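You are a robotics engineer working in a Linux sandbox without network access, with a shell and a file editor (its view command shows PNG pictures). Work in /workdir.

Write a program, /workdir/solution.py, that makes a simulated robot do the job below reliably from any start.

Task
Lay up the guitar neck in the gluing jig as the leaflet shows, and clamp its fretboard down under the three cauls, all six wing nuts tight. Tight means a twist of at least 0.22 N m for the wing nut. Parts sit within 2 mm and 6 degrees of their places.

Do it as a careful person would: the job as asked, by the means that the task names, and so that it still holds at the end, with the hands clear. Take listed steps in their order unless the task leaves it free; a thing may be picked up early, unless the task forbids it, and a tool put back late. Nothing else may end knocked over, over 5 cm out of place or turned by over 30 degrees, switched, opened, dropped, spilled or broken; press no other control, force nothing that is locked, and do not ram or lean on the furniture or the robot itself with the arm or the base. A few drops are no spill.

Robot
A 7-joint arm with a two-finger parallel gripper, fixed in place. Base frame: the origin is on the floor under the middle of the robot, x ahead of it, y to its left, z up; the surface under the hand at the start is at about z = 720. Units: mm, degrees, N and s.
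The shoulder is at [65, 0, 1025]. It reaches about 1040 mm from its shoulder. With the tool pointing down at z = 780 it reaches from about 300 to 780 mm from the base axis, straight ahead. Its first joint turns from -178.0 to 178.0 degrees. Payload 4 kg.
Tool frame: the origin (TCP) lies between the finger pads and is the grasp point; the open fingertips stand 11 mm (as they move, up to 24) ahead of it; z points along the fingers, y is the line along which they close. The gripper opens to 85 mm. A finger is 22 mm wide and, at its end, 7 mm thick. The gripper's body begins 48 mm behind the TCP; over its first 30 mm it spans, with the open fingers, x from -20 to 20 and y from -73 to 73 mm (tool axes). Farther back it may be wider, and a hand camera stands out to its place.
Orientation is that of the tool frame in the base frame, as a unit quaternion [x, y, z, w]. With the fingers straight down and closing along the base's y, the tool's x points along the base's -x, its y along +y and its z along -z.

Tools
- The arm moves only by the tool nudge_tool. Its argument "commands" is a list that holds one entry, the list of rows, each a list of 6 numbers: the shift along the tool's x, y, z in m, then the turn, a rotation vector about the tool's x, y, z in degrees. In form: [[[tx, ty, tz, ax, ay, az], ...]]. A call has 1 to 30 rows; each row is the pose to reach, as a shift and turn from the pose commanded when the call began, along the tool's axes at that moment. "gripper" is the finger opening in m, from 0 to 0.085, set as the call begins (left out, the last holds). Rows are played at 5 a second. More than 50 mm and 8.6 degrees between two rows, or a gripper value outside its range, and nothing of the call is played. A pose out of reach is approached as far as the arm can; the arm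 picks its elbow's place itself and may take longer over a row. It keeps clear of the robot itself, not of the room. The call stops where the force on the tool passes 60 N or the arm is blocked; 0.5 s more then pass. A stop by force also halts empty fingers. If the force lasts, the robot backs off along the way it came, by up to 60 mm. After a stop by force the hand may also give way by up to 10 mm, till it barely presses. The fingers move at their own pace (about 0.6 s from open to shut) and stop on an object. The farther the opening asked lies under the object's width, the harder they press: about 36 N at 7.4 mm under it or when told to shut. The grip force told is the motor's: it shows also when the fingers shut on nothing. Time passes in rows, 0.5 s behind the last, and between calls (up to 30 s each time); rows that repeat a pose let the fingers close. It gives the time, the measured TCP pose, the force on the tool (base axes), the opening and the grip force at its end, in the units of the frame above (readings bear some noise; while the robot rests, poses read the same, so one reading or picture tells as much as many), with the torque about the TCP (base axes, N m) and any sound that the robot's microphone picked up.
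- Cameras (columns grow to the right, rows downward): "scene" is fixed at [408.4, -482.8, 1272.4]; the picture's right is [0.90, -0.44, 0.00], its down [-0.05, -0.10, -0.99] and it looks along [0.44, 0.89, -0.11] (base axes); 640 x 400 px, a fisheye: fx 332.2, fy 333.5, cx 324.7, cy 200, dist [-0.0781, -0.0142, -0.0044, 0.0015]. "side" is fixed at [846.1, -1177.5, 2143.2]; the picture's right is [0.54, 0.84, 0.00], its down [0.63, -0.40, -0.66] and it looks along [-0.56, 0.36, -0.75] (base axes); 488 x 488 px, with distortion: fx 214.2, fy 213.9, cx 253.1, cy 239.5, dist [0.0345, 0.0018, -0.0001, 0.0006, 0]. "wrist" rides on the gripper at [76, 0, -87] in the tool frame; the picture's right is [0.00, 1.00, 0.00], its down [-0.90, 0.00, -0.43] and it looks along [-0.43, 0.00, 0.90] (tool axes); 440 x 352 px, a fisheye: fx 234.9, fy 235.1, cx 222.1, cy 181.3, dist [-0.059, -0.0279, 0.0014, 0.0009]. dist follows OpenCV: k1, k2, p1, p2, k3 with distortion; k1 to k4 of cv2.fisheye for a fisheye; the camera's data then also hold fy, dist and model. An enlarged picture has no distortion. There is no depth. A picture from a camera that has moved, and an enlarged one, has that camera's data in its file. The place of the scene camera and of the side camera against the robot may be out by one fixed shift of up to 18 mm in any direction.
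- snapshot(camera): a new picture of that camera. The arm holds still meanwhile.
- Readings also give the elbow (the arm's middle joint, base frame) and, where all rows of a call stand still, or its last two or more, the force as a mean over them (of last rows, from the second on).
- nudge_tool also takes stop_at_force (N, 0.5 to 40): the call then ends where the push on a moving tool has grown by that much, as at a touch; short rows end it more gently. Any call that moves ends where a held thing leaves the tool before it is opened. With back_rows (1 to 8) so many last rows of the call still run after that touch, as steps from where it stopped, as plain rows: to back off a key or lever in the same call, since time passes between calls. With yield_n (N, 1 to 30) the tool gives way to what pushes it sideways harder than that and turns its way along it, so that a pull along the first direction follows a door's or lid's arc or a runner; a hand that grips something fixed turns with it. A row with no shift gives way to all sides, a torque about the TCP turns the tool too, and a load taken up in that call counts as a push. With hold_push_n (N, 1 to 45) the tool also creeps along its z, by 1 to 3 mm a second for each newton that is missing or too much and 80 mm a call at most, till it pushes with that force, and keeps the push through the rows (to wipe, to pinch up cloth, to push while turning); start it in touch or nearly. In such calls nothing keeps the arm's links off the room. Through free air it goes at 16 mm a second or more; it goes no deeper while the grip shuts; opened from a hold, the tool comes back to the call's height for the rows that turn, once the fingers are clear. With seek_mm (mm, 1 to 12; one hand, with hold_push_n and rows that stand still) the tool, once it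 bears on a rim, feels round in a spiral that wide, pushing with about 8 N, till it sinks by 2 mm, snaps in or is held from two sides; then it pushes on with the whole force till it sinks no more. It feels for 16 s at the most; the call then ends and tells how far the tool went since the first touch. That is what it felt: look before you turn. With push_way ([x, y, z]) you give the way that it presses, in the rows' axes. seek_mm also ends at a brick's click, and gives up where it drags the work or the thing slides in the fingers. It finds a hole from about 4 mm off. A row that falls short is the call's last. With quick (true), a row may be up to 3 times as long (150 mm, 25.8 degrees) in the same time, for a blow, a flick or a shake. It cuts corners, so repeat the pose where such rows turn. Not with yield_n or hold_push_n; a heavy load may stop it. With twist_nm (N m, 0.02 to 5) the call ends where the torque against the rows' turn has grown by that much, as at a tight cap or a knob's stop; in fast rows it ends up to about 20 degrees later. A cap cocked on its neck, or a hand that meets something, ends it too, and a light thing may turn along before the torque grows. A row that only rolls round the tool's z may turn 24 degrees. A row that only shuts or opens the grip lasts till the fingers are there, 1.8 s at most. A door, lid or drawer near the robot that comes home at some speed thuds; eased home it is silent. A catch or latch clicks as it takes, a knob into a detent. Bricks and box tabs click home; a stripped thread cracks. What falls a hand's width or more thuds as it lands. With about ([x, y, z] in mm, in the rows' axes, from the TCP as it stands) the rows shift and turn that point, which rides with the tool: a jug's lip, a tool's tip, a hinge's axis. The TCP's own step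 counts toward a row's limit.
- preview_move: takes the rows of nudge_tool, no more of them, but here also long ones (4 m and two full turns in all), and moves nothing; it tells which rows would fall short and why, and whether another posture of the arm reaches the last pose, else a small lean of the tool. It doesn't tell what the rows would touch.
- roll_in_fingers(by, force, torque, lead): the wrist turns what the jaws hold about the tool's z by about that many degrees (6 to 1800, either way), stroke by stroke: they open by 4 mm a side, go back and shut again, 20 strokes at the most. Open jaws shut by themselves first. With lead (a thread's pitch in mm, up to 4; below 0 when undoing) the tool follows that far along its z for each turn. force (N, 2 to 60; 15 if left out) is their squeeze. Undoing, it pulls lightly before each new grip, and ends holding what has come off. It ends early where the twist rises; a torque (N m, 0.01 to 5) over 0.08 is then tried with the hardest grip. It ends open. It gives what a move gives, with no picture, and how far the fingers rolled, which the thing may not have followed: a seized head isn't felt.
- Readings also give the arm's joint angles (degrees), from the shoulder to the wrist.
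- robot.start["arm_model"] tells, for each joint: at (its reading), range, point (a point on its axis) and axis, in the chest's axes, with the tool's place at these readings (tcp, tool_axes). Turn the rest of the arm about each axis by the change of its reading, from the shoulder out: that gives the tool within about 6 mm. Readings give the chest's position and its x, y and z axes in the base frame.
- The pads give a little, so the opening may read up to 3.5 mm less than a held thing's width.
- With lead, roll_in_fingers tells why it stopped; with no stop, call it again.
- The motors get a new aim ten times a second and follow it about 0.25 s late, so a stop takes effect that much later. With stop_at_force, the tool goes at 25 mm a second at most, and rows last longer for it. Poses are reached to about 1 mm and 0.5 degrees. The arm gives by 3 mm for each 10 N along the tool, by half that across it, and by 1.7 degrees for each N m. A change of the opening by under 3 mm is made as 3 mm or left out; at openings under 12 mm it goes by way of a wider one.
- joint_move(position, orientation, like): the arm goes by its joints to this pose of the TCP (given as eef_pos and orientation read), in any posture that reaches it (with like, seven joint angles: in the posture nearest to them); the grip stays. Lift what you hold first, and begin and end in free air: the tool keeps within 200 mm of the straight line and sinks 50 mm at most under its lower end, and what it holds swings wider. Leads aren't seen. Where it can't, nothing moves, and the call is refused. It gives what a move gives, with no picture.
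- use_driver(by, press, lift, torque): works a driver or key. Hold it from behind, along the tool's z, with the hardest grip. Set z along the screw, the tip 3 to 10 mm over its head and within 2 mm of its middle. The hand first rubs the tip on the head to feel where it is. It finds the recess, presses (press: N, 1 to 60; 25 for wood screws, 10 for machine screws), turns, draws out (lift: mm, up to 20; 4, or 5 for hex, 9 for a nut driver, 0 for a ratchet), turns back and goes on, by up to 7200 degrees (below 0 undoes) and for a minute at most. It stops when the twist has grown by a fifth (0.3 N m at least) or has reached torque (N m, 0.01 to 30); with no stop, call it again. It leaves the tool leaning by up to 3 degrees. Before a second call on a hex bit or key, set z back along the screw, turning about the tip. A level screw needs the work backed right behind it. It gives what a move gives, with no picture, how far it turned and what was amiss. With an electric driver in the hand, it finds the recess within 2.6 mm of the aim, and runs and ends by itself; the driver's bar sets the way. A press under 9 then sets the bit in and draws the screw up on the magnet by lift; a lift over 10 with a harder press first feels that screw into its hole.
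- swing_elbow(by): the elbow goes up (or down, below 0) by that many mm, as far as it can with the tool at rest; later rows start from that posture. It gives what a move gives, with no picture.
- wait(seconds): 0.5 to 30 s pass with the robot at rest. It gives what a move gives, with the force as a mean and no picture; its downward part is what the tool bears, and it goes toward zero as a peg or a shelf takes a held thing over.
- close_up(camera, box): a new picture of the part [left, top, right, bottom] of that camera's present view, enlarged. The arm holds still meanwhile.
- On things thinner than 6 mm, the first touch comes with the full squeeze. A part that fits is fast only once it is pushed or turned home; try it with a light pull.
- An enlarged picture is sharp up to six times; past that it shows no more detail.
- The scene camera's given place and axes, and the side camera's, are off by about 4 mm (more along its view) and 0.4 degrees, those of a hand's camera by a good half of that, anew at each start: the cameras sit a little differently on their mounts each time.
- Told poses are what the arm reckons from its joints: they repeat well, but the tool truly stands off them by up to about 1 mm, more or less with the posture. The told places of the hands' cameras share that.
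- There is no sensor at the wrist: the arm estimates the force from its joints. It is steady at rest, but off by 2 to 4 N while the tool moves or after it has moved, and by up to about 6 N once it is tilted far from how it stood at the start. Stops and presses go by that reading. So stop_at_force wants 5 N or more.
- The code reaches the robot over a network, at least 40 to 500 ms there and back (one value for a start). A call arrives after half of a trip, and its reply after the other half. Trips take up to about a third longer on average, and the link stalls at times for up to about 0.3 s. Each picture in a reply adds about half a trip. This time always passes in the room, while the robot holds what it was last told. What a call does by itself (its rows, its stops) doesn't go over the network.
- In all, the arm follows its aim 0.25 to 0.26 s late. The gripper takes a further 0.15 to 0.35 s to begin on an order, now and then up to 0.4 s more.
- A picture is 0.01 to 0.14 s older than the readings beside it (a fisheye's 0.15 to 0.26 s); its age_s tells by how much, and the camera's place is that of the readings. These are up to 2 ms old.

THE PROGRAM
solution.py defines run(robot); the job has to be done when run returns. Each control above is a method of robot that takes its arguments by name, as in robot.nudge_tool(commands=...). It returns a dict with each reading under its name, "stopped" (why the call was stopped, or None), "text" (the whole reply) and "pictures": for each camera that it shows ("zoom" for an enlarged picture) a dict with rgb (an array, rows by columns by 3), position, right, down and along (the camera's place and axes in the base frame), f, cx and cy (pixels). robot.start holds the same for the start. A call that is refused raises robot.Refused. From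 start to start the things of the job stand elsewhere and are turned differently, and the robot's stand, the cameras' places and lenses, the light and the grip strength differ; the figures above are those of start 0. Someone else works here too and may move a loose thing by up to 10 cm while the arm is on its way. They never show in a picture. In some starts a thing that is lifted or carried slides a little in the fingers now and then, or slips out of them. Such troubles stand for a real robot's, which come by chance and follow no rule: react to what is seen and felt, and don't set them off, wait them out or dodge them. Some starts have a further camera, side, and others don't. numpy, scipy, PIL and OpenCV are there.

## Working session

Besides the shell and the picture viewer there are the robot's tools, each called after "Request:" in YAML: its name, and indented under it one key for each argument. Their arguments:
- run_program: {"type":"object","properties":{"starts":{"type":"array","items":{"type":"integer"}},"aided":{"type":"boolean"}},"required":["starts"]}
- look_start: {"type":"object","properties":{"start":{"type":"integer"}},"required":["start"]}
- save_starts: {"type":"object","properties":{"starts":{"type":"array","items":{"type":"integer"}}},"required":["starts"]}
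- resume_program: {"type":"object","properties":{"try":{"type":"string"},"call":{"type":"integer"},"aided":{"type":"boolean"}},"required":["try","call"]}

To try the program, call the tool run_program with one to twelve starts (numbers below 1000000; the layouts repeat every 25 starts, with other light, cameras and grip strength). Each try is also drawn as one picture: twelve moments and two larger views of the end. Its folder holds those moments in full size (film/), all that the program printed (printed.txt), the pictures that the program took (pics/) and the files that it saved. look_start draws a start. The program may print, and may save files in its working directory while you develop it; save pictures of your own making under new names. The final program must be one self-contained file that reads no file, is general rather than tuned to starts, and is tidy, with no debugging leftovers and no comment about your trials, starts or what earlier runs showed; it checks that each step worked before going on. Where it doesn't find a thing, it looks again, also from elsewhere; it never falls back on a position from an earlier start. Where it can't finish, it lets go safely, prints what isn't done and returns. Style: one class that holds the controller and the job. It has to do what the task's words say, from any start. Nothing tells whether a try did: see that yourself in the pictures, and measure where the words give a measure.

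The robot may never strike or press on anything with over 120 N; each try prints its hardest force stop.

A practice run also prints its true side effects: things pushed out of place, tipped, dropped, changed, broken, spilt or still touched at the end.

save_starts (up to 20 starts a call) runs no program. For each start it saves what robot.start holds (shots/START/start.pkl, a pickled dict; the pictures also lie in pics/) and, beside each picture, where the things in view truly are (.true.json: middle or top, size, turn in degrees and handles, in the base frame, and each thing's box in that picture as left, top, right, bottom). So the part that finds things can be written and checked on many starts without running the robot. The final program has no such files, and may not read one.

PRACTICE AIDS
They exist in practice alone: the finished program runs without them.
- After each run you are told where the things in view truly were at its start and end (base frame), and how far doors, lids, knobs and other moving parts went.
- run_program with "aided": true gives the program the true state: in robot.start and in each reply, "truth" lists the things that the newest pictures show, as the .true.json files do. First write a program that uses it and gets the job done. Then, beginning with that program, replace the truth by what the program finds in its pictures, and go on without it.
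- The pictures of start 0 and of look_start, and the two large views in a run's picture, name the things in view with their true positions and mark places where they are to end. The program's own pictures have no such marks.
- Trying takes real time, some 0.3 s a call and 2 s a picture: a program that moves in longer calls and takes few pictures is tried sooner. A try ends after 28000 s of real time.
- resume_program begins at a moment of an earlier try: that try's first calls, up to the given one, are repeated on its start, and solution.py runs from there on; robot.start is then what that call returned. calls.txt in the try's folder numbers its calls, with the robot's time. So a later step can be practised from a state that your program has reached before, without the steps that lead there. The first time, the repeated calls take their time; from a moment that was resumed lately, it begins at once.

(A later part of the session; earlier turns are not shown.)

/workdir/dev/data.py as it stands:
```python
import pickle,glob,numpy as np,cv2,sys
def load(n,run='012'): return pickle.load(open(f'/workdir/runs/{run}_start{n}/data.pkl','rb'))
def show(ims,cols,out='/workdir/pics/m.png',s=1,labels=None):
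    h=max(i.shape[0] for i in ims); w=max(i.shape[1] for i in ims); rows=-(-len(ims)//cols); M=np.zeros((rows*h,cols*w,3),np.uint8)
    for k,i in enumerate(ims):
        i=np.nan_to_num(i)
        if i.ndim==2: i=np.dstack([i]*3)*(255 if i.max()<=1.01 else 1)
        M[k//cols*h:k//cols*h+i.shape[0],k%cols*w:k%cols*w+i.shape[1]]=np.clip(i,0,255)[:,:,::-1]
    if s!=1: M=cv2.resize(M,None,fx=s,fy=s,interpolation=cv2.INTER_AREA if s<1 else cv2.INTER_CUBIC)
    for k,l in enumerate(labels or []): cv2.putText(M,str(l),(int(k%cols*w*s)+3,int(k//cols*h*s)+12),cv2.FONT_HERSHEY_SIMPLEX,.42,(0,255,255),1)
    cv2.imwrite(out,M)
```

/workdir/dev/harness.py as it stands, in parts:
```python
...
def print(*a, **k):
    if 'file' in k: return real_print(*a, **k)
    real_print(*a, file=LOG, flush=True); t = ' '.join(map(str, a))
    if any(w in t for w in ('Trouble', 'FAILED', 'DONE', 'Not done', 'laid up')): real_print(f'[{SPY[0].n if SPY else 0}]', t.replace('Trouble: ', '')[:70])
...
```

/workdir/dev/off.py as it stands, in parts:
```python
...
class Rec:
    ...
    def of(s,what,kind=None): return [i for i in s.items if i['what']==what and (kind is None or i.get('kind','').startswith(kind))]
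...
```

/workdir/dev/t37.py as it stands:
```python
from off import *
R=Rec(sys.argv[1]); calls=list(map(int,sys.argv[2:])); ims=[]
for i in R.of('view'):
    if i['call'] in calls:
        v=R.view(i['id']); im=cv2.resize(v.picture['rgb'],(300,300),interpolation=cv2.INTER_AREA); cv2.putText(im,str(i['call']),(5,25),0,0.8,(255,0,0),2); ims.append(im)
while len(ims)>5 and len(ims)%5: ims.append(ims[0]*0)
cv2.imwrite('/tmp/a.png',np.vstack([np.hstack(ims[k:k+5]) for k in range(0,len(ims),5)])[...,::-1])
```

Request:
run_program:
  starts: [150,161,162,163,164,165,166,167,168,169,170,171]
  aided: true

```text
start 150: the program ran to its end; ended at 2234 s after 897 calls; force stops 0; side effects: none; picture: runs/062_start150/film.png
truly, at the start (base frame, mm): truss rod middle [316.0, 358.0, 733.0], turned -45.0 degrees; carbon strip middle [340.0, 382.0, 733.0], turned -45.0 degrees; carbon strip middle [364.0, 407.0, 733.0], turned -45.0 degrees; slotted fretboard middle [277.0, 319.0, 731.0], turned -45.0 degrees; bone nut middle [574.0, 91.0, 726.0], turned -114.0 degrees; cork-faced caul middle [554.0, 14.0, 729.0], turned 42.0 degrees; cork-faced caul middle [536.0, 155.0, 729.0], turned -26.0 degrees; cork-faced caul middle [668.0, 133.0, 729.0], turned 85.0 degrees; wing nut middle [216.0, 589.0, 727.0], turned -43.0 degrees; wing nut middle [186.0, 574.0, 727.0], turned -74.0 degrees; wing nut middle [9.0, 744.0, 727.0], turned -24.0 degrees; wing nut middle [48.0, 678.0, 727.0], turned -17.0 degrees; wing nut middle [-15.0, 605.0, 727.0], turned -32.0 degrees; wing nut middle [137.0, 751.0, 727.0], turned 84.0 degrees
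truly, at the end (base frame, mm): truss rod middle [483.0, 424.0, 755.0], turned -45.0 degrees; carbon strip middle [482.0, 405.0, 755.0], turned -45.0 degrees; carbon strip middle [502.0, 425.0, 755.0], turned -45.0 degrees; slotted fretboard middle [491.0, 416.0, 763.0], turned -45.0 degrees; bone nut middle [327.0, 581.0, 763.0], turned -45.0 degrees; cork-faced caul middle [486.0, 422.0, 775.0], turned 135.0 degrees; cork-faced caul middle [364.0, 541.0, 775.0], turned -45.0 degrees; cork-faced caul middle [606.0, 301.0, 775.0], turned 135.0 degrees; wing nut middle [332.0, 508.0, 795.0], turned -163.0 degrees; wing nut middle [398.0, 575.0, 795.0], turned 168.0 degrees; wing nut middle [639.0, 334.0, 795.0], turned 64.0 degrees; wing nut middle [452.0, 388.0, 795.0], turned -4.0 degrees; wing nut middle [518.0, 455.0, 795.0], turned 157.0 degrees; wing nut middle [572.0, 268.0, 795.0], turned -13.0 degrees; leaflet middle [576.0, 630.0, 853.0], turned -41.0 degrees
truly, parts that move: tool box lid turns from 0 (shut) to 105 (open) degrees: -0 at the start, -0 to -0 on the way, -0 at the end; right tool box catch turns from 0 (shut) to 100 (open) degrees: -0 at the start, -0 to -0 on the way, -0 at the end
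[217] the caul is no longer where it was.
[893] The neck is laid up, and all six wing nuts are tight.

start 161: the program ran to its end; ended at 752 s after 320 calls; force stops 0; side effects: none; picture: runs/062_start161/film.png
truly, at the start (base frame, mm): truss rod middle [477.0, 130.0, 733.0], turned -90.0 degrees; carbon strip middle [362.0, 398.0, 725.0], turned -89.0 degrees; carbon strip middle [545.0, 130.0, 733.0], turned -90.0 degrees; slotted fretboard middle [421.0, 130.0, 731.0], turned -90.0 degrees; bone nut middle [458.0, -300.0, 726.0], turned -176.0 degrees; cork-faced caul middle [471.0, -169.0, 729.0], turned -116.0 degrees; cork-faced caul middle [404.0, -290.0, 729.0], turned -169.0 degrees; cork-faced caul middle [558.0, -299.0, 729.0], turned 81.0 degrees; wing nut middle [562.0, 619.0, 727.0], turned -67.0 degrees; wing nut middle [487.0, 461.0, 729.0], turned 110.0 degrees; wing nut middle [541.0, 362.0, 727.0], turned -86.0 degrees; wing nut middle [702.0, 533.0, 727.0], turned -52.0 degrees; wing nut middle [408.0, 561.0, 727.0], turned -50.0 degrees; wing nut middle [425.0, 398.0, 727.0], turned 151.0 degrees
truly, at the end (base frame, mm): truss rod middle [641.0, 59.0, 755.0], turned -90.0 degrees; carbon strip middle [655.0, 45.0, 755.0], turned -90.0 degrees; carbon strip middle [576.0, 116.0, 725.0], turned -90.0 degrees; slotted fretboard middle [421.0, 130.0, 731.0], turned -90.0 degrees; bone nut middle [458.0, -300.0, 726.0], turned -176.0 degrees; cork-faced caul middle [471.0, -169.0, 729.0], turned -116.0 degrees; cork-faced caul middle [404.0, -290.0, 729.0], turned -169.0 degrees; cork-faced caul middle [558.0, -299.0, 729.0], turned 81.0 degrees; wing nut middle [562.0, 619.0, 727.0], turned -67.0 degrees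; wing nut middle [487.0, 461.0, 729.0], turned 110.0 degrees; wing nut middle [541.0, 362.0, 727.0], turned -86.0 degrees; wing nut middle [702.0, 533.0, 727.0], turned -52.0 degrees; wing nut middle [408.0, 561.0, 727.0], turned -50.0 degrees; wing nut middle [425.0, 398.0, 727.0], turned 151.0 degrees; leaflet middle [853.0, 152.0, 853.0], turned -89.0 degrees
[56] the truss rod slipped out of the fingers.
[139] the carbon strip slipped out of the fingers.
[165] the hand has no room to take the carbon strip.
[189] the hand has no room to take the carbon strip.
[215] the hand has no room to take the carbon strip.
[241] the hand has no room to take the carbon strip.
[265] the hand has no room to take the carbon strip.
[289] the hand has no room to take the carbon strip.
[315] the hand has no room to take the carbon strip.
[316] Not done: a carbon strip, the fretboard, the bone nut, a caul, a caul,

start 162: the program ran to its end; ended at 2463 s after 924 calls; force stops 0; side effects: none; picture: runs/062_start162/film.png
truly, at the start (base frame, mm): truss rod middle [477.0, 180.0, 733.0], turned -90.0 degrees; carbon strip middle [511.0, 180.0, 733.0], turned -90.0 degrees; carbon strip middle [545.0, 180.0, 733.0], turned -90.0 degrees; slotted fretboard middle [421.0, 180.0, 731.0], turned -90.0 degrees; bone nut middle [541.0, -44.0, 726.0], turned 130.0 degrees; cork-faced caul middle [495.0, -97.0, 729.0], turned -82.0 degrees; cork-faced caul middle [527.0, -217.0, 729.0], turned -83.0 degrees; cork-faced caul middle [562.0, -279.0, 729.0], turned -97.0 degrees; wing nut middle [389.0, 577.0, 727.0], turned -108.0 degrees; wing nut middle [583.0, 587.0, 727.0], turned 150.0 degrees; wing nut middle [389.0, 654.0, 727.0], turned -12.0 degrees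; wing nut middle [441.0, 475.0, 728.0], turned 43.0 degrees; wing nut middle [473.0, 593.0, 727.0], turned 6.0 degrees; wing nut middle [498.0, 511.0, 729.0], turned 19.0 degrees
truly, at the end (base frame, mm): truss rod middle [641.0, 109.0, 755.0], turned -90.0 degrees; carbon strip middle [627.0, 95.0, 755.0], turned -90.0 degrees; carbon strip middle [655.0, 96.0, 755.0], turned -90.0 degrees; slotted fretboard middle [641.0, 97.0, 763.0], turned -90.0 degrees; bone nut middle [641.0, 330.0, 763.0], turned 90.0 degrees; cork-faced caul middle [641.0, -65.0, 775.0], turned -90.0 degrees; cork-faced caul middle [641.0, 105.0, 775.0], turned -90.0 degrees; cork-faced caul middle [641.0, 276.0, 775.0], turned -90.0 degrees; wing nut middle [688.0, 275.0, 795.0], turned -165.0 degrees; wing nut middle [594.0, 105.0, 795.0], turned 157.0 degrees; wing nut middle [594.0, 275.0, 795.0], turned 7.0 degrees; wing nut middle [594.0, -65.0, 795.0], turned -42.0 degrees; wing nut middle [688.0, 105.0, 795.0], turned 3.0 degrees; wing nut middle [688.0, -65.0, 795.0], turned 19.0 degrees; leaflet middle [863.0, 178.0, 853.0], turned -82.0 degrees
truly, parts that move: right tool box catch turns from 0 (shut) to 100 (open) degrees: -0 at the start, -0 to -0 on the way, -0 at the end; tool box lid turns from 0 (shut) to 105 (open) degrees: -0 at the start, -0 to -0 on the way, -0 at the end
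[264] the wing nut slipped out of the fingers.
[667] the wing nut slipped out of the fingers.
[920] The neck is laid up, and all six wing nuts are tight.

start 163: the program ran to its end; ended at 2289 s after 841 calls; force stops 0; side effects: none; picture: runs/062_start163/film.png
truly, at the start (base frame, mm): truss rod middle [477.0, 80.0, 733.0], turned -90.0 degrees; carbon strip middle [511.0, 80.0, 733.0], turned -90.0 degrees; carbon strip middle [550.0, 126.0, 730.0], turned -87.0 degrees; slotted fretboard middle [421.0, 80.0, 731.0], turned -90.0 degrees; bone nut middle [535.0, -131.0, 726.0], turned 82.0 degrees; cork-faced caul middle [601.0, -323.0, 729.0], turned -162.0 degrees; cork-faced caul middle [443.0, -208.0, 729.0], turned 69.0 degrees; cork-faced caul middle [515.0, -348.0, 729.0], turned 32.0 degrees; wing nut middle [647.0, 471.0, 727.0], turned 88.0 degrees; wing nut middle [379.0, 496.0, 727.0], turned -107.0 degrees; wing nut middle [527.0, 493.0, 727.0], turned 167.0 degrees; wing nut middle [358.0, 119.0, 727.0], turned -66.0 degrees; wing nut middle [488.0, 405.0, 728.0], turned 172.0 degrees; wing nut middle [453.0, 512.0, 727.0], turned 62.0 degrees; leaflet middle [847.0, 1.0, 853.0], turned -89.0 degrees
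truly, at the end (base frame, mm): truss rod middle [641.0, 9.0, 755.0], turned -90.0 degrees; carbon strip middle [627.0, -4.0, 755.0], turned -90.0 degrees; carbon strip middle [655.0, -5.0, 755.0], turned -90.0 degrees; slotted fretboard middle [641.0, -4.0, 763.0], turned -90.0 degrees; bone nut middle [640.0, 230.0, 763.0], turned 90.0 degrees; cork-faced caul middle [640.0, 6.0, 775.0], turned -90.0 degrees; cork-faced caul middle [641.0, -165.0, 775.0], turned 90.0 degrees; cork-faced caul middle [640.0, 175.0, 775.0], turned 90.0 degrees; wing nut middle [594.0, -165.0, 795.0], turned -43.0 degrees; wing nut middle [688.0, 175.0, 795.0], turned 129.0 degrees; wing nut middle [688.0, 5.0, 795.0], turned -80.0 degrees; wing nut middle [594.0, 5.0, 795.0], turned -50.0 degrees; wing nut middle [688.0, -165.0, 795.0], turned 19.0 degrees; wing nut middle [594.0, 175.0, 795.0], turned -66.0 degrees; leaflet middle [847.0, 1.0, 853.0], turned -89.0 degrees
truly, parts that move: tool box lid turns from 0 (shut) to 105 (open) degrees: -0 at the start, -0 to -0 on the way, -0 at the end; right tool box catch turns from 0 (shut) to 100 (open) degrees: -0 at the start, -0 to -0 on the way, -0 at the end
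[837] The neck is laid up, and all six wing nuts are tight.

start 164: the program ran to its end; ended at 2255 s after 918 calls; force stops 0; side effects: none; picture: runs/062_start164/film.png
truly, at the start (base frame, mm): truss rod middle [577.0, 80.0, 733.0], turned -90.0 degrees; carbon strip middle [611.0, 80.0, 733.0], turned -90.0 degrees; carbon strip middle [645.0, 80.0, 733.0], turned -90.0 degrees; slotted fretboard middle [521.0, 80.0, 731.0], turned -90.0 degrees; bone nut middle [466.0, -135.0, 726.0], turned -170.0 degrees; cork-faced caul middle [582.0, -185.0, 729.0], turned -96.0 degrees; cork-faced caul middle [575.0, -259.0, 729.0], turned -116.0 degrees; cork-faced caul middle [661.0, -342.0, 729.0], turned 77.0 degrees; wing nut middle [480.0, 350.0, 727.0], turned 74.0 degrees; wing nut middle [577.0, 433.0, 728.0], turned 153.0 degrees; wing nut middle [641.0, 559.0, 727.0], turned -108.0 degrees; wing nut middle [510.0, 497.0, 727.0], turned -176.0 degrees; wing nut middle [649.0, 314.0, 727.0], turned 12.0 degrees; wing nut middle [726.0, 461.0, 727.0], turned -65.0 degrees
truly, at the end (base frame, mm): truss rod middle [741.0, 9.0, 755.0], turned -90.0 degrees; carbon strip middle [727.0, -5.0, 755.0], turned -90.0 degrees; carbon strip middle [755.0, -4.0, 755.0], turned -90.0 degrees; slotted fretboard middle [741.0, -4.0, 763.0], turned -90.0 degrees; bone nut middle [740.0, 230.0, 763.0], turned 90.0 degrees; cork-faced caul middle [742.0, 6.0, 775.0], turned -90.0 degrees; cork-faced caul middle [740.0, 176.0, 775.0], turned -90.0 degrees; cork-faced caul middle [742.0, -164.0, 775.0], turned 90.0 degrees; wing nut middle [788.0, 175.0, 795.0], turned -98.0 degrees; wing nut middle [694.0, 5.0, 795.0], turned -25.0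 degrees; wing nut middle [694.0, -165.0, 795.0], turned 139.0 degrees; wing nut middle [694.0, 175.0, 795.0], turned 123.0 degrees; wing nut middle [788.0, -165.0, 795.0], turned -134.0 degrees; wing nut middle [788.0, 5.0, 795.0], turned 29.0 degrees; leaflet middle [936.0, 41.0, 853.0], turned -91.0 degrees
truly, parts that move: tool box lid turns from 0 (shut) to 105 (open) degrees: -0 at the start, -0 to -0 on the way, -0 at the end
[914] The neck is laid up, and all six wing nuts are tight.

start 165: the program ran to its end; ended at 1705 s after 723 calls; force stops 0; side effects: none; picture: runs/062_start165/film.png
truly, at the start (base frame, mm): truss rod middle [245.0, 429.0, 733.0], turned -45.0 degrees; carbon strip middle [269.0, 453.0, 733.0], turned -45.0 degrees; carbon strip middle [293.0, 477.0, 733.0], turned -45.0 degrees; slotted fretboard middle [206.0, 390.0, 731.0], turned -45.0 degrees; bone nut middle [448.0, 278.0, 726.0], turned -175.0 degrees; cork-faced caul middle [672.0, 249.0, 729.0], turned 165.0 degrees; cork-faced caul middle [440.0, 186.0, 729.0], turned 120.0 degrees; cork-faced caul middle [534.0, 122.0, 729.0], turned 4.0 degrees; wing nut middle [-82.0, 739.0, 727.0], turned 119.0 degrees; wing nut middle [76.0, 721.0, 727.0], turned -33.0 degrees; wing nut middle [118.0, 829.0, 727.0], turned 179.0 degrees; wing nut middle [94.0, 614.0, 727.0], turned 42.0 degrees; wing nut middle [8.0, 661.0, 728.0], turned -61.0 degrees; wing nut middle [0.0, 553.0, 727.0], turned 65.0 degrees
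truly, at the end (base frame, mm): truss rod middle [412.0, 494.0, 755.0], turned -45.0 degrees; carbon strip middle [411.0, 475.0, 755.0], turned -45.0 degrees; carbon strip middle [431.0, 495.0, 755.0], turned -45.0 degrees; slotted fretboard middle [420.0, 486.0, 763.0], turned -45.0 degrees; bone nut middle [255.0, 651.0, 763.0], turned 135.0 degrees; cork-faced caul middle [415.0, 492.0, 775.0], turned 135.0 degrees; cork-faced caul middle [535.0, 371.0, 775.0], turned 135.0 degrees; cork-faced caul middle [294.0, 612.0, 775.0], turned -45.0 degrees; wing nut middle [-82.0, 739.0, 727.0], turned 119.0 degrees; wing nut middle [448.0, 525.0, 795.0], turned 53.0 degrees; wing nut middle [381.0, 459.0, 795.0], turned -154.0 degrees; wing nut middle [327.0, 646.0, 795.0], turned -165.0 degrees; wing nut middle [568.0, 405.0, 795.0], turned 102.0 degrees; wing nut middle [261.0, 579.0, 795.0], turned -70.0 degrees; safety goggles middle [-86.0, 1124.0, 987.0], turned -45.0 degrees
truly, parts that move: tool box lid turns from 0 (shut) to 105 (open) degrees: -0 at the start, -0 to -0 on the way, -0 at the end; right tool box catch turns from 0 (shut) to 100 (open) degrees: -0 at the start, -0 to -0 on the way, -0 at the end
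[687] the fingers did not get down beside the wing nut.
[690] it found no way there; nothing moved.
[693] it found no way there; nothing moved.
[694] it found no way there; nothing moved.
[695] it found no way there; nothing moved.
[696] it found no way there; nothing moved.
[697] it found no way there; nothing moved.
[698] it found no way there; nothing moved.
[699] it found no way there; nothing moved.
[700] it found no way there; nothing moved.
[701] it found no way there; nothing moved.
[702] it found no way there; nothing moved.
[703] it found no way there; nothing moved.
[704] it found no way there; nothing moved.
[705] it found no way there; nothing moved.
[706] it found no way there; nothing moved.
[706] Not done: a wing nut, tightening a pair of wing nuts, checking a pair 
Traceback (most recent call last):
  File "solution.py", line 1925, in run
    for x in (-170, 170): job.look((x, 0, 60), 260, 300)
                          ~~~~~~~~^^^^^^^^^^^^^^^^^^^^^^
  File "solution.py", line 755, in look
    self.travel(poses[costs.argmin()], gripper=0.085)
    ~~~~~~~~~~~^^^^^^^^^^^^^^^^^^^^^^^^^^^^^^^^^^^^^^
  File "solution.py", line 665, in travel
    self.unwind()
    ~~~~~~~~~~~^^
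  File "solution.py", line 700, in unwind
    self.note(self.robot.joint_move(position=list(pose[:3, 3]),
              ~~~~~~~~~~~~~~~~~~~~~^^^^^^^^^^^^^^^^^^^^^^^^^^^^
  File "solution.py", line 1852, in call
    o = f(**kw); s.n += 1
Refused: it found no way there; nothing moved

start 166: the program ran to its end; ended at 2270 s after 859 calls; force stops 0; side effects: none; picture: runs/062_start166/film.png
truly, at the start (base frame, mm): truss rod middle [422.0, 323.0, 733.0], turned -45.0 degrees; carbon strip middle [446.0, 347.0, 733.0], turned -45.0 degrees; carbon strip middle [470.0, 371.0, 733.0], turned -45.0 degrees; slotted fretboard middle [383.0, 283.0, 731.0], turned -45.0 degrees; bone nut middle [576.0, 305.0, 726.0], turned 43.0 degrees; cork-faced caul middle [645.0, 133.0, 729.0], turned -45.0 degrees; cork-faced caul middle [700.0, 64.0, 729.0], turned 145.0 degrees; cork-faced caul middle [770.0, 22.0, 729.0], turned 161.0 degrees; wing nut middle [272.0, 695.0, 727.0], turned -131.0 degrees; wing nut middle [141.0, 706.0, 727.0], turned 138.0 degrees; wing nut middle [297.0, 542.0, 727.0], turned -43.0 degrees; wing nut middle [213.0, 650.0, 727.0], turned 134.0 degrees; wing nut middle [178.0, 564.0, 728.0], turned -39.0 degrees; wing nut middle [132.0, 650.0, 727.0], turned -139.0 degrees
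truly, at the end (base frame, mm): truss rod middle [589.0, 389.0, 755.0], turned -45.0 degrees; carbon strip middle [588.0, 369.0, 755.0], turned -45.0 degrees; carbon strip middle [608.0, 389.0, 755.0], turned -45.0 degrees; slotted fretboard middle [597.0, 380.0, 763.0], turned -45.0 degrees; bone nut middle [432.0, 544.0, 763.0], turned -45.0 degrees; cork-faced caul middle [472.0, 506.0, 775.0], turned -45.0 degrees; cork-faced caul middle [592.0, 386.0, 775.0], turned 135.0 degrees; cork-faced caul middle [712.0, 265.0, 775.0], turned 135.0 degrees; wing nut middle [678.0, 232.0, 795.0], turned 119.0 degrees; wing nut middle [745.0, 299.0, 795.0], turned -86.0 degrees; wing nut middle [504.0, 539.0, 795.0], turned 87.0 degrees; wing nut middle [624.0, 419.0, 795.0], turned -114.0 degrees; wing nut middle [558.0, 353.0, 795.0], turned 163.0 degrees; wing nut middle [438.0, 473.0, 795.0], turned 152.0 degrees; leaflet middle [708.0, 572.0, 853.0], turned -50.0 degrees
truly, parts that move: tool box lid turns from 0 (shut) to 105 (open) degrees: -0 at the start, -0 to -0 on the way, -0 at the end; right tool box catch turns from 0 (shut) to 100 (open) degrees: -0 at the start, -0 to -0 on the way, -0 at the end
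[855] The neck is laid up, and all six wing nuts are tight.

start 167: the program ran to its end; ended at 2369 s after 961 calls; force stops 0; side effects: none; picture: runs/062_start167/film.png
truly, at the start (base frame, mm): truss rod middle [281.0, 394.0, 733.0], turned -45.0 degrees; carbon strip middle [305.0, 418.0, 733.0], turned -45.0 degrees; carbon strip middle [329.0, 442.0, 733.0], turned -45.0 degrees; slotted fretboard middle [241.0, 354.0, 731.0], turned -45.0 degrees; bone nut middle [714.0, 260.0, 726.0], turned 116.0 degrees; cork-faced caul middle [445.0, 172.0, 729.0], turned -42.0 degrees; cork-faced caul middle [589.0, 101.0, 729.0], turned -66.0 degrees; cork-faced caul middle [536.0, 187.0, 729.0], turned -53.0 degrees; wing nut middle [-115.0, 706.0, 727.0], turned 138.0 degrees; wing nut middle [110.0, 754.0, 727.0], turned 31.0 degrees; wing nut middle [-52.0, 640.0, 727.0], turned -12.0 degrees; wing nut middle [-36.0, 574.0, 727.0], turned 125.0 degrees; wing nut middle [61.0, 545.0, 727.0], turned -132.0 degrees; wing nut middle [68.0, 782.0, 727.0], turned -117.0 degrees
truly, at the end (base frame, mm): truss rod middle [447.0, 459.0, 755.0], turned -45.0 degrees; carbon strip middle [447.0, 440.0, 755.0], turned -45.0 degrees; carbon strip middle [467.0, 460.0, 755.0], turned -45.0 degrees; slotted fretboard middle [456.0, 451.0, 763.0], turned -45.0 degrees; bone nut middle [291.0, 616.0, 763.0], turned 135.0 degrees; cork-faced caul middle [571.0, 336.0, 775.0], turned -45.0 degrees; cork-faced caul middle [329.0, 576.0, 775.0], turned -45.0 degrees; cork-faced caul middle [450.0, 456.0, 775.0], turned -45.0 degrees; wing nut middle [603.0, 370.0, 795.0], turned 54.0 degrees; wing nut middle [416.0, 424.0, 795.0], turned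 13.0 degrees; wing nut middle [483.0, 490.0, 795.0], turned 44.0 degrees; wing nut middle [363.0, 610.0, 795.0], turned -110.0 degrees; wing nut middle [296.0, 544.0, 795.0], turned -129.0 degrees; wing nut middle [537.0, 303.0, 795.0], turned -169.0 degrees; leaflet middle [519.0, 698.0, 853.0], turned -49.0 degrees
truly, parts that move: tool box lid turns from 0 (shut) to 105 (open) degrees: -0 at the start, -0 to -0 on the way, -0 at the end
[213] the caul slipped out of the fingers.
[280] the wing nut slipped out of the fingers.
[305] the wing nut is no longer where it was.
[710] the wing nut slipped out of the fingers.
[957] The neck is laid up, and all six wing nuts are tight.

start 168: the program ran to its end; ended at 2224 s after 968 calls; force stops 0; side effects: none; picture: runs/062_start168/film.png
truly, at the start (base frame, mm): truss rod middle [427.0, 80.0, 733.0], turned -90.0 degrees; carbon strip middle [461.0, 80.0, 733.0], turned -90.0 degrees; carbon strip middle [495.0, 80.0, 733.0], turned -90.0 degrees; slotted fretboard middle [371.0, 80.0, 731.0], turned -90.0 degrees; bone nut middle [309.0, -155.0, 726.0], turned -177.0 degrees; cork-faced caul middle [619.0, -330.0, 729.0], turned -122.0 degrees; cork-faced caul middle [412.0, -269.0, 729.0], turned -70.0 degrees; cork-faced caul middle [451.0, -347.0, 729.0], turned 79.0 degrees; wing nut middle [307.0, 225.0, 727.0], turned -61.0 degrees; wing nut middle [330.0, 370.0, 727.0], turned 71.0 degrees; wing nut middle [465.0, 452.0, 727.0], turned 109.0 degrees; wing nut middle [402.0, 523.0, 727.0], turned 73.0 degrees; wing nut middle [532.0, 521.0, 727.0], turned 34.0 degrees; wing nut middle [540.0, 452.0, 727.0], turned 148.0 degrees
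truly, at the end (base frame, mm): truss rod middle [591.0, 9.0, 755.0], turned -90.0 degrees; carbon strip middle [577.0, -5.0, 755.0], turned -90.0 degrees; carbon strip middle [605.0, -4.0, 755.0], turned -90.0 degrees; slotted fretboard middle [591.0, -4.0, 763.0], turned -90.0 degrees; bone nut middle [591.0, 230.0, 763.0], turned -90.0 degrees; cork-faced caul middle [590.0, 5.0, 775.0], turned -90.0 degrees; cork-faced caul middle [592.0, -165.0, 775.0], turned -90.0 degrees; cork-faced caul middle [591.0, 174.0, 775.0], turned 90.0 degrees; wing nut middle [544.0, 5.0, 795.0], turned 154.0 degrees; wing nut middle [638.0, 5.0, 795.0], turned -33.0 degrees; wing nut middle [544.0, -165.0, 795.0], turned -87.0 degrees; wing nut middle [638.0, 175.0, 795.0], turned 6.0 degrees; wing nut middle [638.0, -165.0, 795.0], turned -41.0 degrees; wing nut middle [544.0, 175.0, 795.0], turned -24.0 degrees; leaflet middle [796.0, 99.0, 853.0], turned -86.0 degrees
truly, parts that move: tool box lid turns from 0 (shut) to 105 (open) degrees: -0 at the start, -0 to -0 on the way, -0 at the end; right tool box catch turns from 0 (shut) to 100 (open) degrees: -0 at the start, -0 to -0 on the way, -0 at the end
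[238] the fretboard does not go into its place.
[964] The neck is laid up, and all six wing nuts are tight.

start 169: the program ran to its end; ended at 2068 s after 831 calls; force stops 0; side effects: none; picture: runs/062_start169/film.png
truly, at the start (base frame, mm): truss rod middle [316.0, 429.0, 733.0], turned -45.0 degrees; carbon strip middle [340.0, 453.0, 733.0], turned -45.0 degrees; carbon strip middle [364.0, 477.0, 733.0], turned -45.0 degrees; slotted fretboard middle [277.0, 390.0, 731.0], turned -45.0 degrees; bone nut middle [696.0, 263.0, 726.0], turned 82.0 degrees; cork-faced caul middle [550.0, 281.0, 729.0], turned -121.0 degrees; cork-faced caul middle [582.0, 104.0, 729.0], turned 123.0 degrees; cork-faced caul middle [516.0, 161.0, 729.0], turned 130.0 degrees; wing nut middle [-37.0, 633.0, 727.0], turned -41.0 degrees; wing nut middle [147.0, 643.0, 729.0], turned -155.0 degrees; wing nut middle [24.0, 749.0, 727.0], turned -65.0 degrees; wing nut middle [104.0, 779.0, 727.0], turned 16.0 degrees; wing nut middle [-18.0, 692.0, 727.0], turned 117.0 degrees; wing nut middle [58.0, 566.0, 726.0], turned -76.0 degrees
truly, at the end (base frame, mm): truss rod middle [482.0, 495.0, 755.0], turned -45.0 degrees; carbon strip middle [482.0, 476.0, 755.0], turned -45.0 degrees; carbon strip middle [502.0, 495.0, 755.0], turned -45.0 degrees; slotted fretboard middle [492.0, 486.0, 763.0], turned -45.0 degrees; bone nut middle [327.0, 651.0, 763.0], turned 135.0 degrees; cork-faced caul middle [606.0, 372.0, 775.0], turned -45.0 degrees; cork-faced caul middle [366.0, 612.0, 775.0], turned 135.0 degrees; cork-faced caul middle [486.0, 491.0, 775.0], turned 135.0 degrees; wing nut middle [398.0, 646.0, 795.0], turned -33.0 degrees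; wing nut middle [332.0, 579.0, 795.0], turned -115.0 degrees; wing nut middle [572.0, 339.0, 795.0], turned -125.0 degrees; wing nut middle [639.0, 405.0, 795.0], turned 64.0 degrees; wing nut middle [452.0, 459.0, 795.0], turned -36.0 degrees; wing nut middle [518.0, 525.0, 795.0], turned 53.0 degrees; leaflet middle [579.0, 671.0, 853.0], turned -49.0 degrees
truly, parts that move: tool box lid turns from 0 (shut) to 105 (open) degrees: -0 at the start, -0 to -0 on the way, -0 at the end
[827] The neck is laid up, and all six wing nuts are tight.

start 170: the program ran to its end; ended at 2157 s after 850 calls; force stops 0; side effects: none; picture: runs/062_start170/film.png
truly, at the start (base frame, mm): truss rod middle [281.0, 394.0, 733.0], turned -45.0 degrees; carbon strip middle [305.0, 418.0, 733.0], turned -45.0 degrees; carbon strip middle [329.0, 442.0, 733.0], turned -45.0 degrees; slotted fretboard middle [241.0, 354.0, 731.0], turned -45.0 degrees; bone nut middle [700.0, 269.0, 726.0], turned 75.0 degrees; cork-faced caul middle [492.0, 220.0, 729.0], turned -43.0 degrees; cork-faced caul middle [490.0, 150.0, 729.0], turned 134.0 degrees; cork-faced caul middle [575.0, 94.0, 729.0], turned 58.0 degrees; wing nut middle [146.0, 590.0, 727.0], turned 18.0 degrees; wing nut middle [140.0, 828.0, 727.0], turned -167.0 degrees; wing nut middle [-71.0, 670.0, 727.0], turned -154.0 degrees; wing nut middle [-7.0, 686.0, 727.0], turned 98.0 degrees; wing nut middle [33.0, 547.0, 731.0], turned 150.0 degrees; wing nut middle [76.0, 597.0, 729.0], turned -135.0 degrees
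truly, at the end (base frame, mm): truss rod middle [448.0, 459.0, 755.0], turned -45.0 degrees; carbon strip middle [446.0, 440.0, 755.0], turned -45.0 degrees; carbon strip middle [466.0, 460.0, 755.0], turned -45.0 degrees; slotted fretboard middle [455.0, 451.0, 763.0], turned -45.0 degrees; bone nut middle [291.0, 615.0, 763.0], turned 135.0 degrees; cork-faced caul middle [449.0, 457.0, 775.0], turned -45.0 degrees; cork-faced caul middle [570.0, 337.0, 775.0], turned 135.0 degrees; cork-faced caul middle [330.0, 578.0, 775.0], turned 135.0 degrees; wing nut middle [363.0, 610.0, 795.0], turned 80.0 degrees; wing nut middle [537.0, 303.0, 795.0], turned -179.0 degrees; wing nut middle [483.0, 490.0, 795.0], turned 37.0 degrees; wing nut middle [417.0, 423.0, 795.0], turned 14.0 degrees; wing nut middle [296.0, 544.0, 795.0], turned 22.0 degrees; wing nut middle [603.0, 370.0, 795.0], turned 52.0 degrees; leaflet middle [596.0, 602.0, 853.0], turned -48.0 degrees
truly, parts that move: tool box lid turns from 0 (shut) to 105 (open) degrees: -0 at the start, -0 to -0 on the way, -0 at the end
[188] the caul is no longer where it was.
[846] The neck is laid up, and all six wing nuts are tight.

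start 171: the program ran to its end; ended at 2084 s after 832 calls; force stops 0; side effects: none; picture: runs/062_start171/film.png
truly, at the start (base frame, mm): truss rod middle [316.0, 358.0, 733.0], turned -45.0 degrees; carbon strip middle [340.0, 382.0, 733.0], turned -45.0 degrees; carbon strip middle [364.0, 407.0, 733.0], turned -45.0 degrees; slotted fretboard middle [277.0, 319.0, 731.0], turned -45.0 degrees; bone nut middle [578.0, 192.0, 726.0], turned -147.0 degrees; cork-faced caul middle [509.0, 126.0, 729.0], turned -37.0 degrees; cork-faced caul middle [555.0, 99.0, 729.0], turned -49.0 degrees; cork-faced caul middle [606.0, 29.0, 729.0], turned -22.0 degrees; wing nut middle [188.0, 575.0, 727.0], turned -147.0 degrees; wing nut middle [187.0, 766.0, 727.0], turned 12.0 degrees; wing nut middle [103.0, 659.0, 727.0], turned -123.0 degrees; wing nut middle [24.0, 669.0, 727.0], turned -12.0 degrees; wing nut middle [13.0, 540.0, 727.0], turned -120.0 degrees; wing nut middle [47.0, 485.0, 727.0], turned -105.0 degrees
truly, at the end (base frame, mm): truss rod middle [482.0, 424.0, 755.0], turned -45.0 degrees; carbon strip middle [482.0, 404.0, 755.0], turned -45.0 degrees; carbon strip middle [502.0, 425.0, 755.0], turned -45.0 degrees; slotted fretboard middle [491.0, 416.0, 763.0], turned -45.0 degrees; bone nut middle [327.0, 581.0, 763.0], turned 136.0 degrees; cork-faced caul middle [605.0, 301.0, 775.0], turned -45.0 degrees; cork-faced caul middle [485.0, 422.0, 775.0], turned -45.0 degrees; cork-faced caul middle [366.0, 542.0, 775.0], turned -45.0 degrees; wing nut middle [639.0, 334.0, 795.0], turned -129.0 degrees; wing nut middle [518.0, 455.0, 795.0], turned 39.0 degrees; wing nut middle [452.0, 388.0, 795.0], turned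 176.0 degrees; wing nut middle [398.0, 575.0, 795.0], turned 60.0 degrees; wing nut middle [572.0, 268.0, 795.0], turned 3.0 degrees; wing nut middle [332.0, 508.0, 795.0], turned -152.0 degrees; leaflet middle [542.0, 661.0, 853.0], turned -36.0 degrees
truly, parts that move: tool box lid turns from 0 (shut) to 105 (open) degrees: -0 at the start, -0 to -0 on the way, -0 at the end; right tool box catch turns from 0 (shut) to 100 (open) degrees: -0 at the start, -0 to -0 on the way, -0 at the end
[828] The neck is laid up, and all six wing nuts are tight.
```

```bash
cd /workdir && cp dev/final_2.py solution.py && cat dev/mv.sh; dev/mv.sh 062_start165 672 696 250; tail -30 runs/062_start165/log.txt | cut -c1-170 | head -16
```

```text
#!/bin/bash
# mv.sh run from to [width]
awk -v a=$2 -v b=$3 '$1>=a && $1<=b' /workdir/runs/$1/moves.txt | sed -E "s/nudge_tool//; s/'commands'/n/; s/'stop_at_force'/saf/; s/'gripper'/g/; s/np.float64\(([0-9.]{1,6})[0-9]*\)/\1/g; s/'mean force: \[[^]]*\]',? ?//; s/ None \[\]//; s/, /,/g" | grep -v close_up | cut -c1-${4:-200}
672 1634.3  {n: 12,'twist_nm': 0.35} p [170.3,47.3,93.0] F [1.6,-0.4,0.7] T [-0.05,-0.11,-0.13] gap 19.6 0.5 [60,68,63,56,-57,81,-108]
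673 1639.5  {n: 18,g: 0.019} p [170.2,47.1,91.8] F [0.5,0.8,0.4] T [-0.24,-0.02,-0.13] gap 19.6 0.1 [22,67,-49,53,45,76,58]
674 1643.4  {n: 11,'twist_nm': 0.35} p [170.2,47.5,92.5] F [1.1,1.1,-0.1] T [-0.38,-0.24,-0.03] gap 19.6 0.1 [56,64,48,56,-44,76,-113]
675 1648.7  {n: 18,g: 0.019} p [169.9,46.6,91.8] F [1.9,-0.4,-0.1] T [-0.02,0.21,-0.15] gap 19.6 0.2 [22,67,-49,53,46,76,58]
676 1650.1  {n: 4,'twist_nm': 0.35} p [170.2,47.4,91.9] F [-1.1,-0.6,-1.1] T [-0.11,-0.06,-0.23] gap 19.6 0.0 [34,60,-12,54,10,68,24]
677 1651.1  {n: 2} p [169.6,47.7,91.8] F [-0.4,-1.3,-1.0] T [-0.04,-0.12,-0.17] gap 19.6 0.1 [33,60,-13,54,12,68,31]
678 1652.4  {n: 4} p [170.0,47.3,116.7] F [-0.4,-0.2,-2.2] T [-0.08,0.0,-0.26] gap 19.6 0.2 [33,58,-14,52,12,71,31]
679 1657.1  {n: 19,g: 0.085} p [-475.5,-208.0,99.5] F [-0.4,0.8,-0.9] T [-0.31,-0.14,-0.22] gap 85.3 0.1 [94,58,-17,57,17,56,-9]
681 1660.4  {n: 13,g: 0.085} p [-425.6,-124.8,69.3] F [0.4,-0.4,-0.7] T [-0.17,0.06,-0.02] gap 85.3 0.0 [69,71,-42,48,16,61,71]
682 1662.7 swing_elbow {'by': 200} p [-426.0,-125.1,69.6] F [0.6,-0.7,-1.2] T [-0.07,0.12,-0.13] gap 85.3 0.1 [80,66,-7,49,-20,62,88] None ['out of reach,approached as far as the arm can: row 1']
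684 1682.1  {n: 16,g: 0.0518} p [-526.9,-179.8,57.3] F [-0.5,0.7,-1.1] T [-0.08,-0.29,-0.28] gap 51.9 0.0 [108,86,-59,25,100,90,76]
685 1683.2 swing_elbow {'by': 200} p [-527.1,-180.2,57.3] F [-0.7,1.0,-2.0] T [0.02,-0.42,-0.32] gap 51.9 0.1 [108,85,-53,25,94,88,76] None ['out of reach,approached as far as the arm can: row 1']
687 1686.0  {n: 8,saf: 18.0} p [-527.3,-179.8,33.3] F [-0.4,1.5,-0.3] T [-0.06,-0.15,-0.32] gap 51.9 0.0 [108,91,-74,22,114,92,77] None ["out of reach,approached as far as the arm can: row 5 (row 5: the arm would meet the robot's body; short by 5.0 m
688 1687.2  {n: 1,g: 0.0619} p [-527.3,-179.9,33.3] F [-0.7,1.6,-0.4] T [-0.06,-0.19,-0.33] gap 62.0 0.1 [108,91,-74,22,114,92,77]
689 1688.8  {n: 5} p [-527.2,-180.5,73.1] F [-1.0,1.5,-2.1] T [-0.07,-0.45,-0.48] gap 62.0 0.0 [108,88,-73,23,113,94,78]
690 1689.8  {n: 5} p [-527.0,-179.4,110.3] F [-0.1,1.0,-1.4] T [-0.05,-0.3,-0.32] gap 62.0 0.2 [108,85,-77,22,116,97,81] None ["out of reach,approached as far as the arm can: row 2 (row 2: the arm would meet the robot's body; short by 37.0 mm and 0.0
691 1691.0  {n: 1,g: 0.072} p [-527.1,-179.4,110.6] F [-0.2,0.9,-1.5] T [-0.01,-0.33,-0.33] gap 72.0 0.1 [108,85,-77,22,116,97,81]
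692 1692.0  {n: 5} p [-527.2,-179.7,122.5] F [-1.2,0.8,-4.2] T [0.14,-0.57,-0.45] gap 72.0 0.2 [108,84,-77,21,115,97,82] None ["out of reach,approached as far as the arm can: row 2 (row 2: the arm would meet the robot's body; short by 8.0 mm and 0.0 
693 1693.0  {n: 4} p [-527.2,-179.1,134.4] F [0.2,0.8,-4.0] T [0.1,-0.48,-0.29] gap 72.0 0.0 [109,84,-76,20,115,98,83] None ["out of reach,approached as far as the arm can: row 1 (row 1: the arm would meet the robot's body; short by 22.0 mm and 0.0 d
694 1693.8  {n: 3} p [-526.8,-180.1,140.7] F [-0.2,1.8,-2.1] T [-0.24,-0.34,-0.42] gap 72.0 0.0 [109,83,-76,20,114,98,83] None ["out of reach,approached as far as the arm can: row 1 (row 1: the arm would meet the robot's body; short by 35.0 mm and 0.
695 1694.7  {n: 3} p [-526.8,-180.1,143.1] F [-0.2,1.8,-2.4] T [-0.22,-0.41,-0.4] gap 72.0 0.1 [109,83,-76,20,114,98,83] None ["out of reach,approached as far as the arm can: row 1 (row 1: the arm would meet the robot's body; short by 38.0 mm and 0.0
696 1695.6  {n: 3} p [-526.7,-180.1,142.7] F [-0.5,1.9,-2.6] T [-0.22,-0.44,-0.42] gap 72.0 0.0 [109,83,-76,20,114,98,83] None ["out of reach,approached as far as the arm can: row 1 (row 1: the arm would meet the robot's body; short by 38.0 mm and 0.
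== fit_nut call 579 t=1384.7
   stroke 75 True 0.34 21.6 12.7 [ 0.5 -0.6  0.2] 64.7
   stroke 12 True 0.36 21.1 13.4 [ 0.9 -0.6 -0.4] 64.7
   stroke 4 True -0.04 20.0 3.9 [ 0.8 -0.7 -0.2] 64.7
== tighten call 611 t=1461.3
  [616] settle wing nut at [-406.2 -168.     8. ] tilt 114 share 0.97 score 0.93
  [634] settle wing nut at [ -72.1 -170.6   18.8] tilt 16 share 0.16 score -0.01
  [634] settle wing nut at [ -66.2 -162.8   10.1] tilt 1 share 0.96 score 0.74
   nut height 66.7 reckoned 66.8 lean 0 
== fit_nut call 678 t=1652.4
  [683] settle wing nut at [-525.4 -176.1    8. ] tilt 89 share 0.99 score 0.95
Trouble: the fingers did not get down beside the wing nut.
Trouble: it found no way there; nothing moved.
Trouble: it found no way there; nothing moved.
Trouble: it found no way there; nothing moved.
Trouble: it found no way there; nothing moved.
```

```bash
cd /workdir && grep -v "^   " runs/062_start161/log.txt | cut -c1-170 | sed -n 1,45p; dev/mv.sh 062_start161 128 141 200; cd dev; python3 - <<'EOF'
from off import *
R=Rec('062_start161'); print([i['call'] for i in R.of('view')])
EOF
```

```text
== measure_up call 26 t=62.8
  [50] settle truss rod at [ -66.  -164.3   12.3] tilt 1 share 0.94 score 0.86
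Trouble: the truss rod slipped out of the fingers.
== lay_bar call 96 t=231.7
  [104] settle carbon strip at [-342.2 -279.1    3.5] tilt 0 share 0.87 score 0.79
== lay_bar call 125 t=301.5
  [133] settle carbon strip at [-74.8 -96.   13. ] tilt 0 share 0.87 score 0.61
Trouble: the carbon strip slipped out of the fingers.
  [165] settle carbon strip at [-61.1 -65.4   5.4] tilt 0 share 0.86 score 0.65
Trouble: the hand has no room to take the carbon strip.
  [189] settle carbon strip at [-60.9 -65.3   4. ] tilt 0 share 0.85 score 0.68
Trouble: the hand has no room to take the carbon strip.
  [215] settle carbon strip at [-61.  -65.4   4.6] tilt 0 share 0.81 score 0.68
Trouble: the hand has no room to take the carbon strip.
  [241] settle carbon strip at [-61.  -65.4   4.9] tilt 0 share 0.87 score 0.65
Trouble: the hand has no room to take the carbon strip.
  [265] settle carbon strip at [-61.1 -65.2   4.6] tilt 0 share 0.87 score 0.65
Trouble: the hand has no room to take the carbon strip.
  [289] settle carbon strip at [-60.9 -65.3   4.8] tilt 0 share 0.84 score 0.67
Trouble: the hand has no room to take the carbon strip.
  [315] settle carbon strip at [-61.2 -65.4   5. ] tilt 0 share 0.87 score 0.66
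Trouble: the hand has no room to take the carbon strip.
== lay_bar call 315 t=740.2
== withdraw call 316 t=746.3
Not done: a carbon strip, the fretboard, the bone nut, a caul, a caul, a caul, a wing nut, a wing nut, tightening a pair of wing nuts, a wing nut, a wing nut, tightening 
FINAL [('truss ro', [-3.2, 0.0, 35.7], 0), ('carbon s', [10.8, 14.0, 35.7], 0), ('carbon s', [-60.2, -64.9, 5.6], 0), ('slotted ', [-74.3, -219.9, 11.6], 0), ('bone nut',
128 308.6  {n: 9,g: 0.085} p [-247.0,-193.2,98.2] F [1.6,-0.2,0.6] T [0.19,-0.19,0.08] gap 85.2 0.0 [79,40,37,120,24,6,-77]
130 312.2  {n: 11,g: 0.085} p [94.0,-155.3,128.7] F [0.0,2.7,1.0] T [-0.51,-0.36,-0.14] gap 85.2 0.1 [-8,26,-3,117,0,27,6]
132 314.8  {n: 6,g: 0.085} p [93.4,-109.0,142.6] F [-1.1,1.4,-0.9] T [-0.09,-0.3,0.07] gap 85.2 0.0 [-5,41,-1,83,1,68,4]
134 320.6  {n: 16,g: 0.0189} p [-55.0,-95.8,66.6] F [0.1,3.8,0.1] T [-0.44,-0.13,0.21] gap 18.7 0.1 [25,44,20,96,-20,44,-86]
136 323.6  {n: 6,saf: 12} p [-54.6,-96.5,35.0] F [0.3,0.9,0.6] T [-0.03,-0.39,-0.01] gap 18.7 0.0 [24,48,19,97,-22,40,-84]
137 325.0  {n: 1,g: 0.0} p [-54.6,-96.5,35.1] F [0.3,0.7,0.6] T [0.0,-0.4,-0.01] gap 4.3 35.9 [24,48,19,97,-22,40,-84]
138 326.6  {n: 4} p [-55.1,-96.2,60.9] F [0.5,1.9,-2.0] T [-0.27,-0.21,-0.05] gap 4.3 35.2 [25,45,20,96,-21,43,-85]
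139 328.4  {n: 10} p [-10.7,-51.4,123.3] F [0.2,1.7,0.1] T [-0.19,-0.27,0.02] gap 0.0 32.3 [19,43,21,85,-19,56,-82] stopped in row 5: the held thing left the tool; the commanded pose is now the measur
140 329.8  {n: 1,g: 0.01} p [-10.7,-51.3,123.4] F [0.1,1.8,0.2] T [-0.21,-0.29,0.03] gap 10.1 0.0 [19,43,21,85,-19,56,-82]
141 331.6  {n: 5} p [-10.8,-51.9,163.0] F [1.9,2.2,-1.5] T [-0.26,-0.12,-0.19] gap 10.1 0.1 [19,40,22,83,-18,61,-83]
[2, 4, 6, 8, 10, 12, 14, 16, 18, 20, 28, 30, 32, 34, 36, 38, 40, 42, 44, 46, 48, 50, 52, 60, 62, 64, 66, 68, 70, 72, 74, 98, 100, 102, 104, 106, 111, 127, 129, 131, 133, 135, 143, 145, 147, 149, 151, 153, 155, 157, 159, 161, 163, 165, 167, 169, 171, 173, 175, 177, 179, 181, 183, 185, 187, 189, 193, 195, 197, 199, 201, 203, 205, 207, 209, 211, 213, 215, 219, 221, 223, 225, 227, 229, 231, 233, 235, 237, 239, 241, 243, 245, 247, 249, 251, 253, 255, 257, 259, 261, 263, 265, 267, 269, 271, 273, 275, 277, 279, 281, 283, 285, 287, 289, 293, 295, 297, 299, 301, 303, 305, 307, 309, 311, 313, 315, 318, 320]
```

```bash
cd /workdir/dev && python3 t37.py 062_start161 147 155 159 161 163 165 183 185 187 189; cp /tmp/a.png /tmp/b.png; cd ..; awk '$1>=684 && $1<=692' runs/062_start165/moves.txt | sed -E 's/.*gap/gap/' | cut -c1-330; python3 - <<'EOF'
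import pickle
s=pickle.load(open('/workdir/shots/15/start.pkl','rb')); print(s['arm_model']); print(s['chest position'],s['joint angles'],s['eef_pos'])
EOF
```

```text
gap 51.9 0.0 [108, 86, -59, 25, 100, 90, 76] None []
gap 51.9 0.1 [108, 85, -53, 25, 94, 88, 76] None ['out of reach, approached as far as the arm can: row 1']
686 close_up {'camera': 'wrist', 'box': [181, 115, 265, 198]}
gap 51.9 0.0 [108, 91, -74, 22, 114, 92, 77] None ["out of reach, approached as far as the arm can: row 5 (row 5: the arm would meet the robot's body; short by 5.0 mm and 0.0 degrees)"]
gap 62.0 0.1 [108, 91, -74, 22, 114, 92, 77] None ['mean force: [-0.6, 1.56, -0.34]']
gap 62.0 0.0 [108, 88, -73, 23, 113, 94, 78] None []
gap 62.0 0.2 [108, 85, -77, 22, 116, 97, 81] None ["out of reach, approached as far as the arm can: row 2 (row 2: the arm would meet the robot's body; short by 37.0 mm and 0.0 degrees)"]
gap 72.0 0.1 [108, 85, -77, 22, 116, 97, 81] None ['mean force: [-0.15, 1.03, -1.42]']
gap 72.0 0.2 [108, 84, -77, 21, 115, 97, 82] None ["out of reach, approached as far as the arm can: row 2 (row 2: the arm would meet the robot's body; short by 8.0 mm and 0.0 degrees)"]
{'at': [69.08, 16.37, 4.05, 78.69, -1.16, 84.95, 114.9], 'range': [[-175.0, 175.0], [-126.0, 126.0], [-175.0, 175.0], [2.0, 145.0], [-175.0, 175.0], [-117.0, 117.0], [-175.0, 175.0]], 'point': [[60.0, 0.0, -128.4], [65.0, -1.9, 0.0], [92.1, 51.2, 201.8], [107.5, 109.3, 403.6], [189.2, 300.3, 385.2], [233.5, 396.0, 375.9], [233.3, 396.2, 208.5]], 'axis': [[0.0, 0.0, 1.0], [-0.9341, 0.357, 0.0], [-0.1006, -0.2633, -0.9595], [-0.9076, 0.4195, -0.0199], [-0.4195, -0.9035, 0.0875], [-0.907, 0.4212, 0.0002], [-0.0001, -0.0006, 1.0]], 'slides': [False, False, False, False, False, False, False], 'tcp': [233.3, 396.3, 66.4], 'tool_axes':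 [[-1.0, 0.0002, -0.0001], [0.0002, 1.0, 0.0006], [0.0001, 0.0006, -1.0]]}
[-0.1, 0.1, 1024.8] [69.1, 16.4, 4.1, 78.7, -1.2, 84.9, 114.9] [233.3, 396.2, 1091.3]
```

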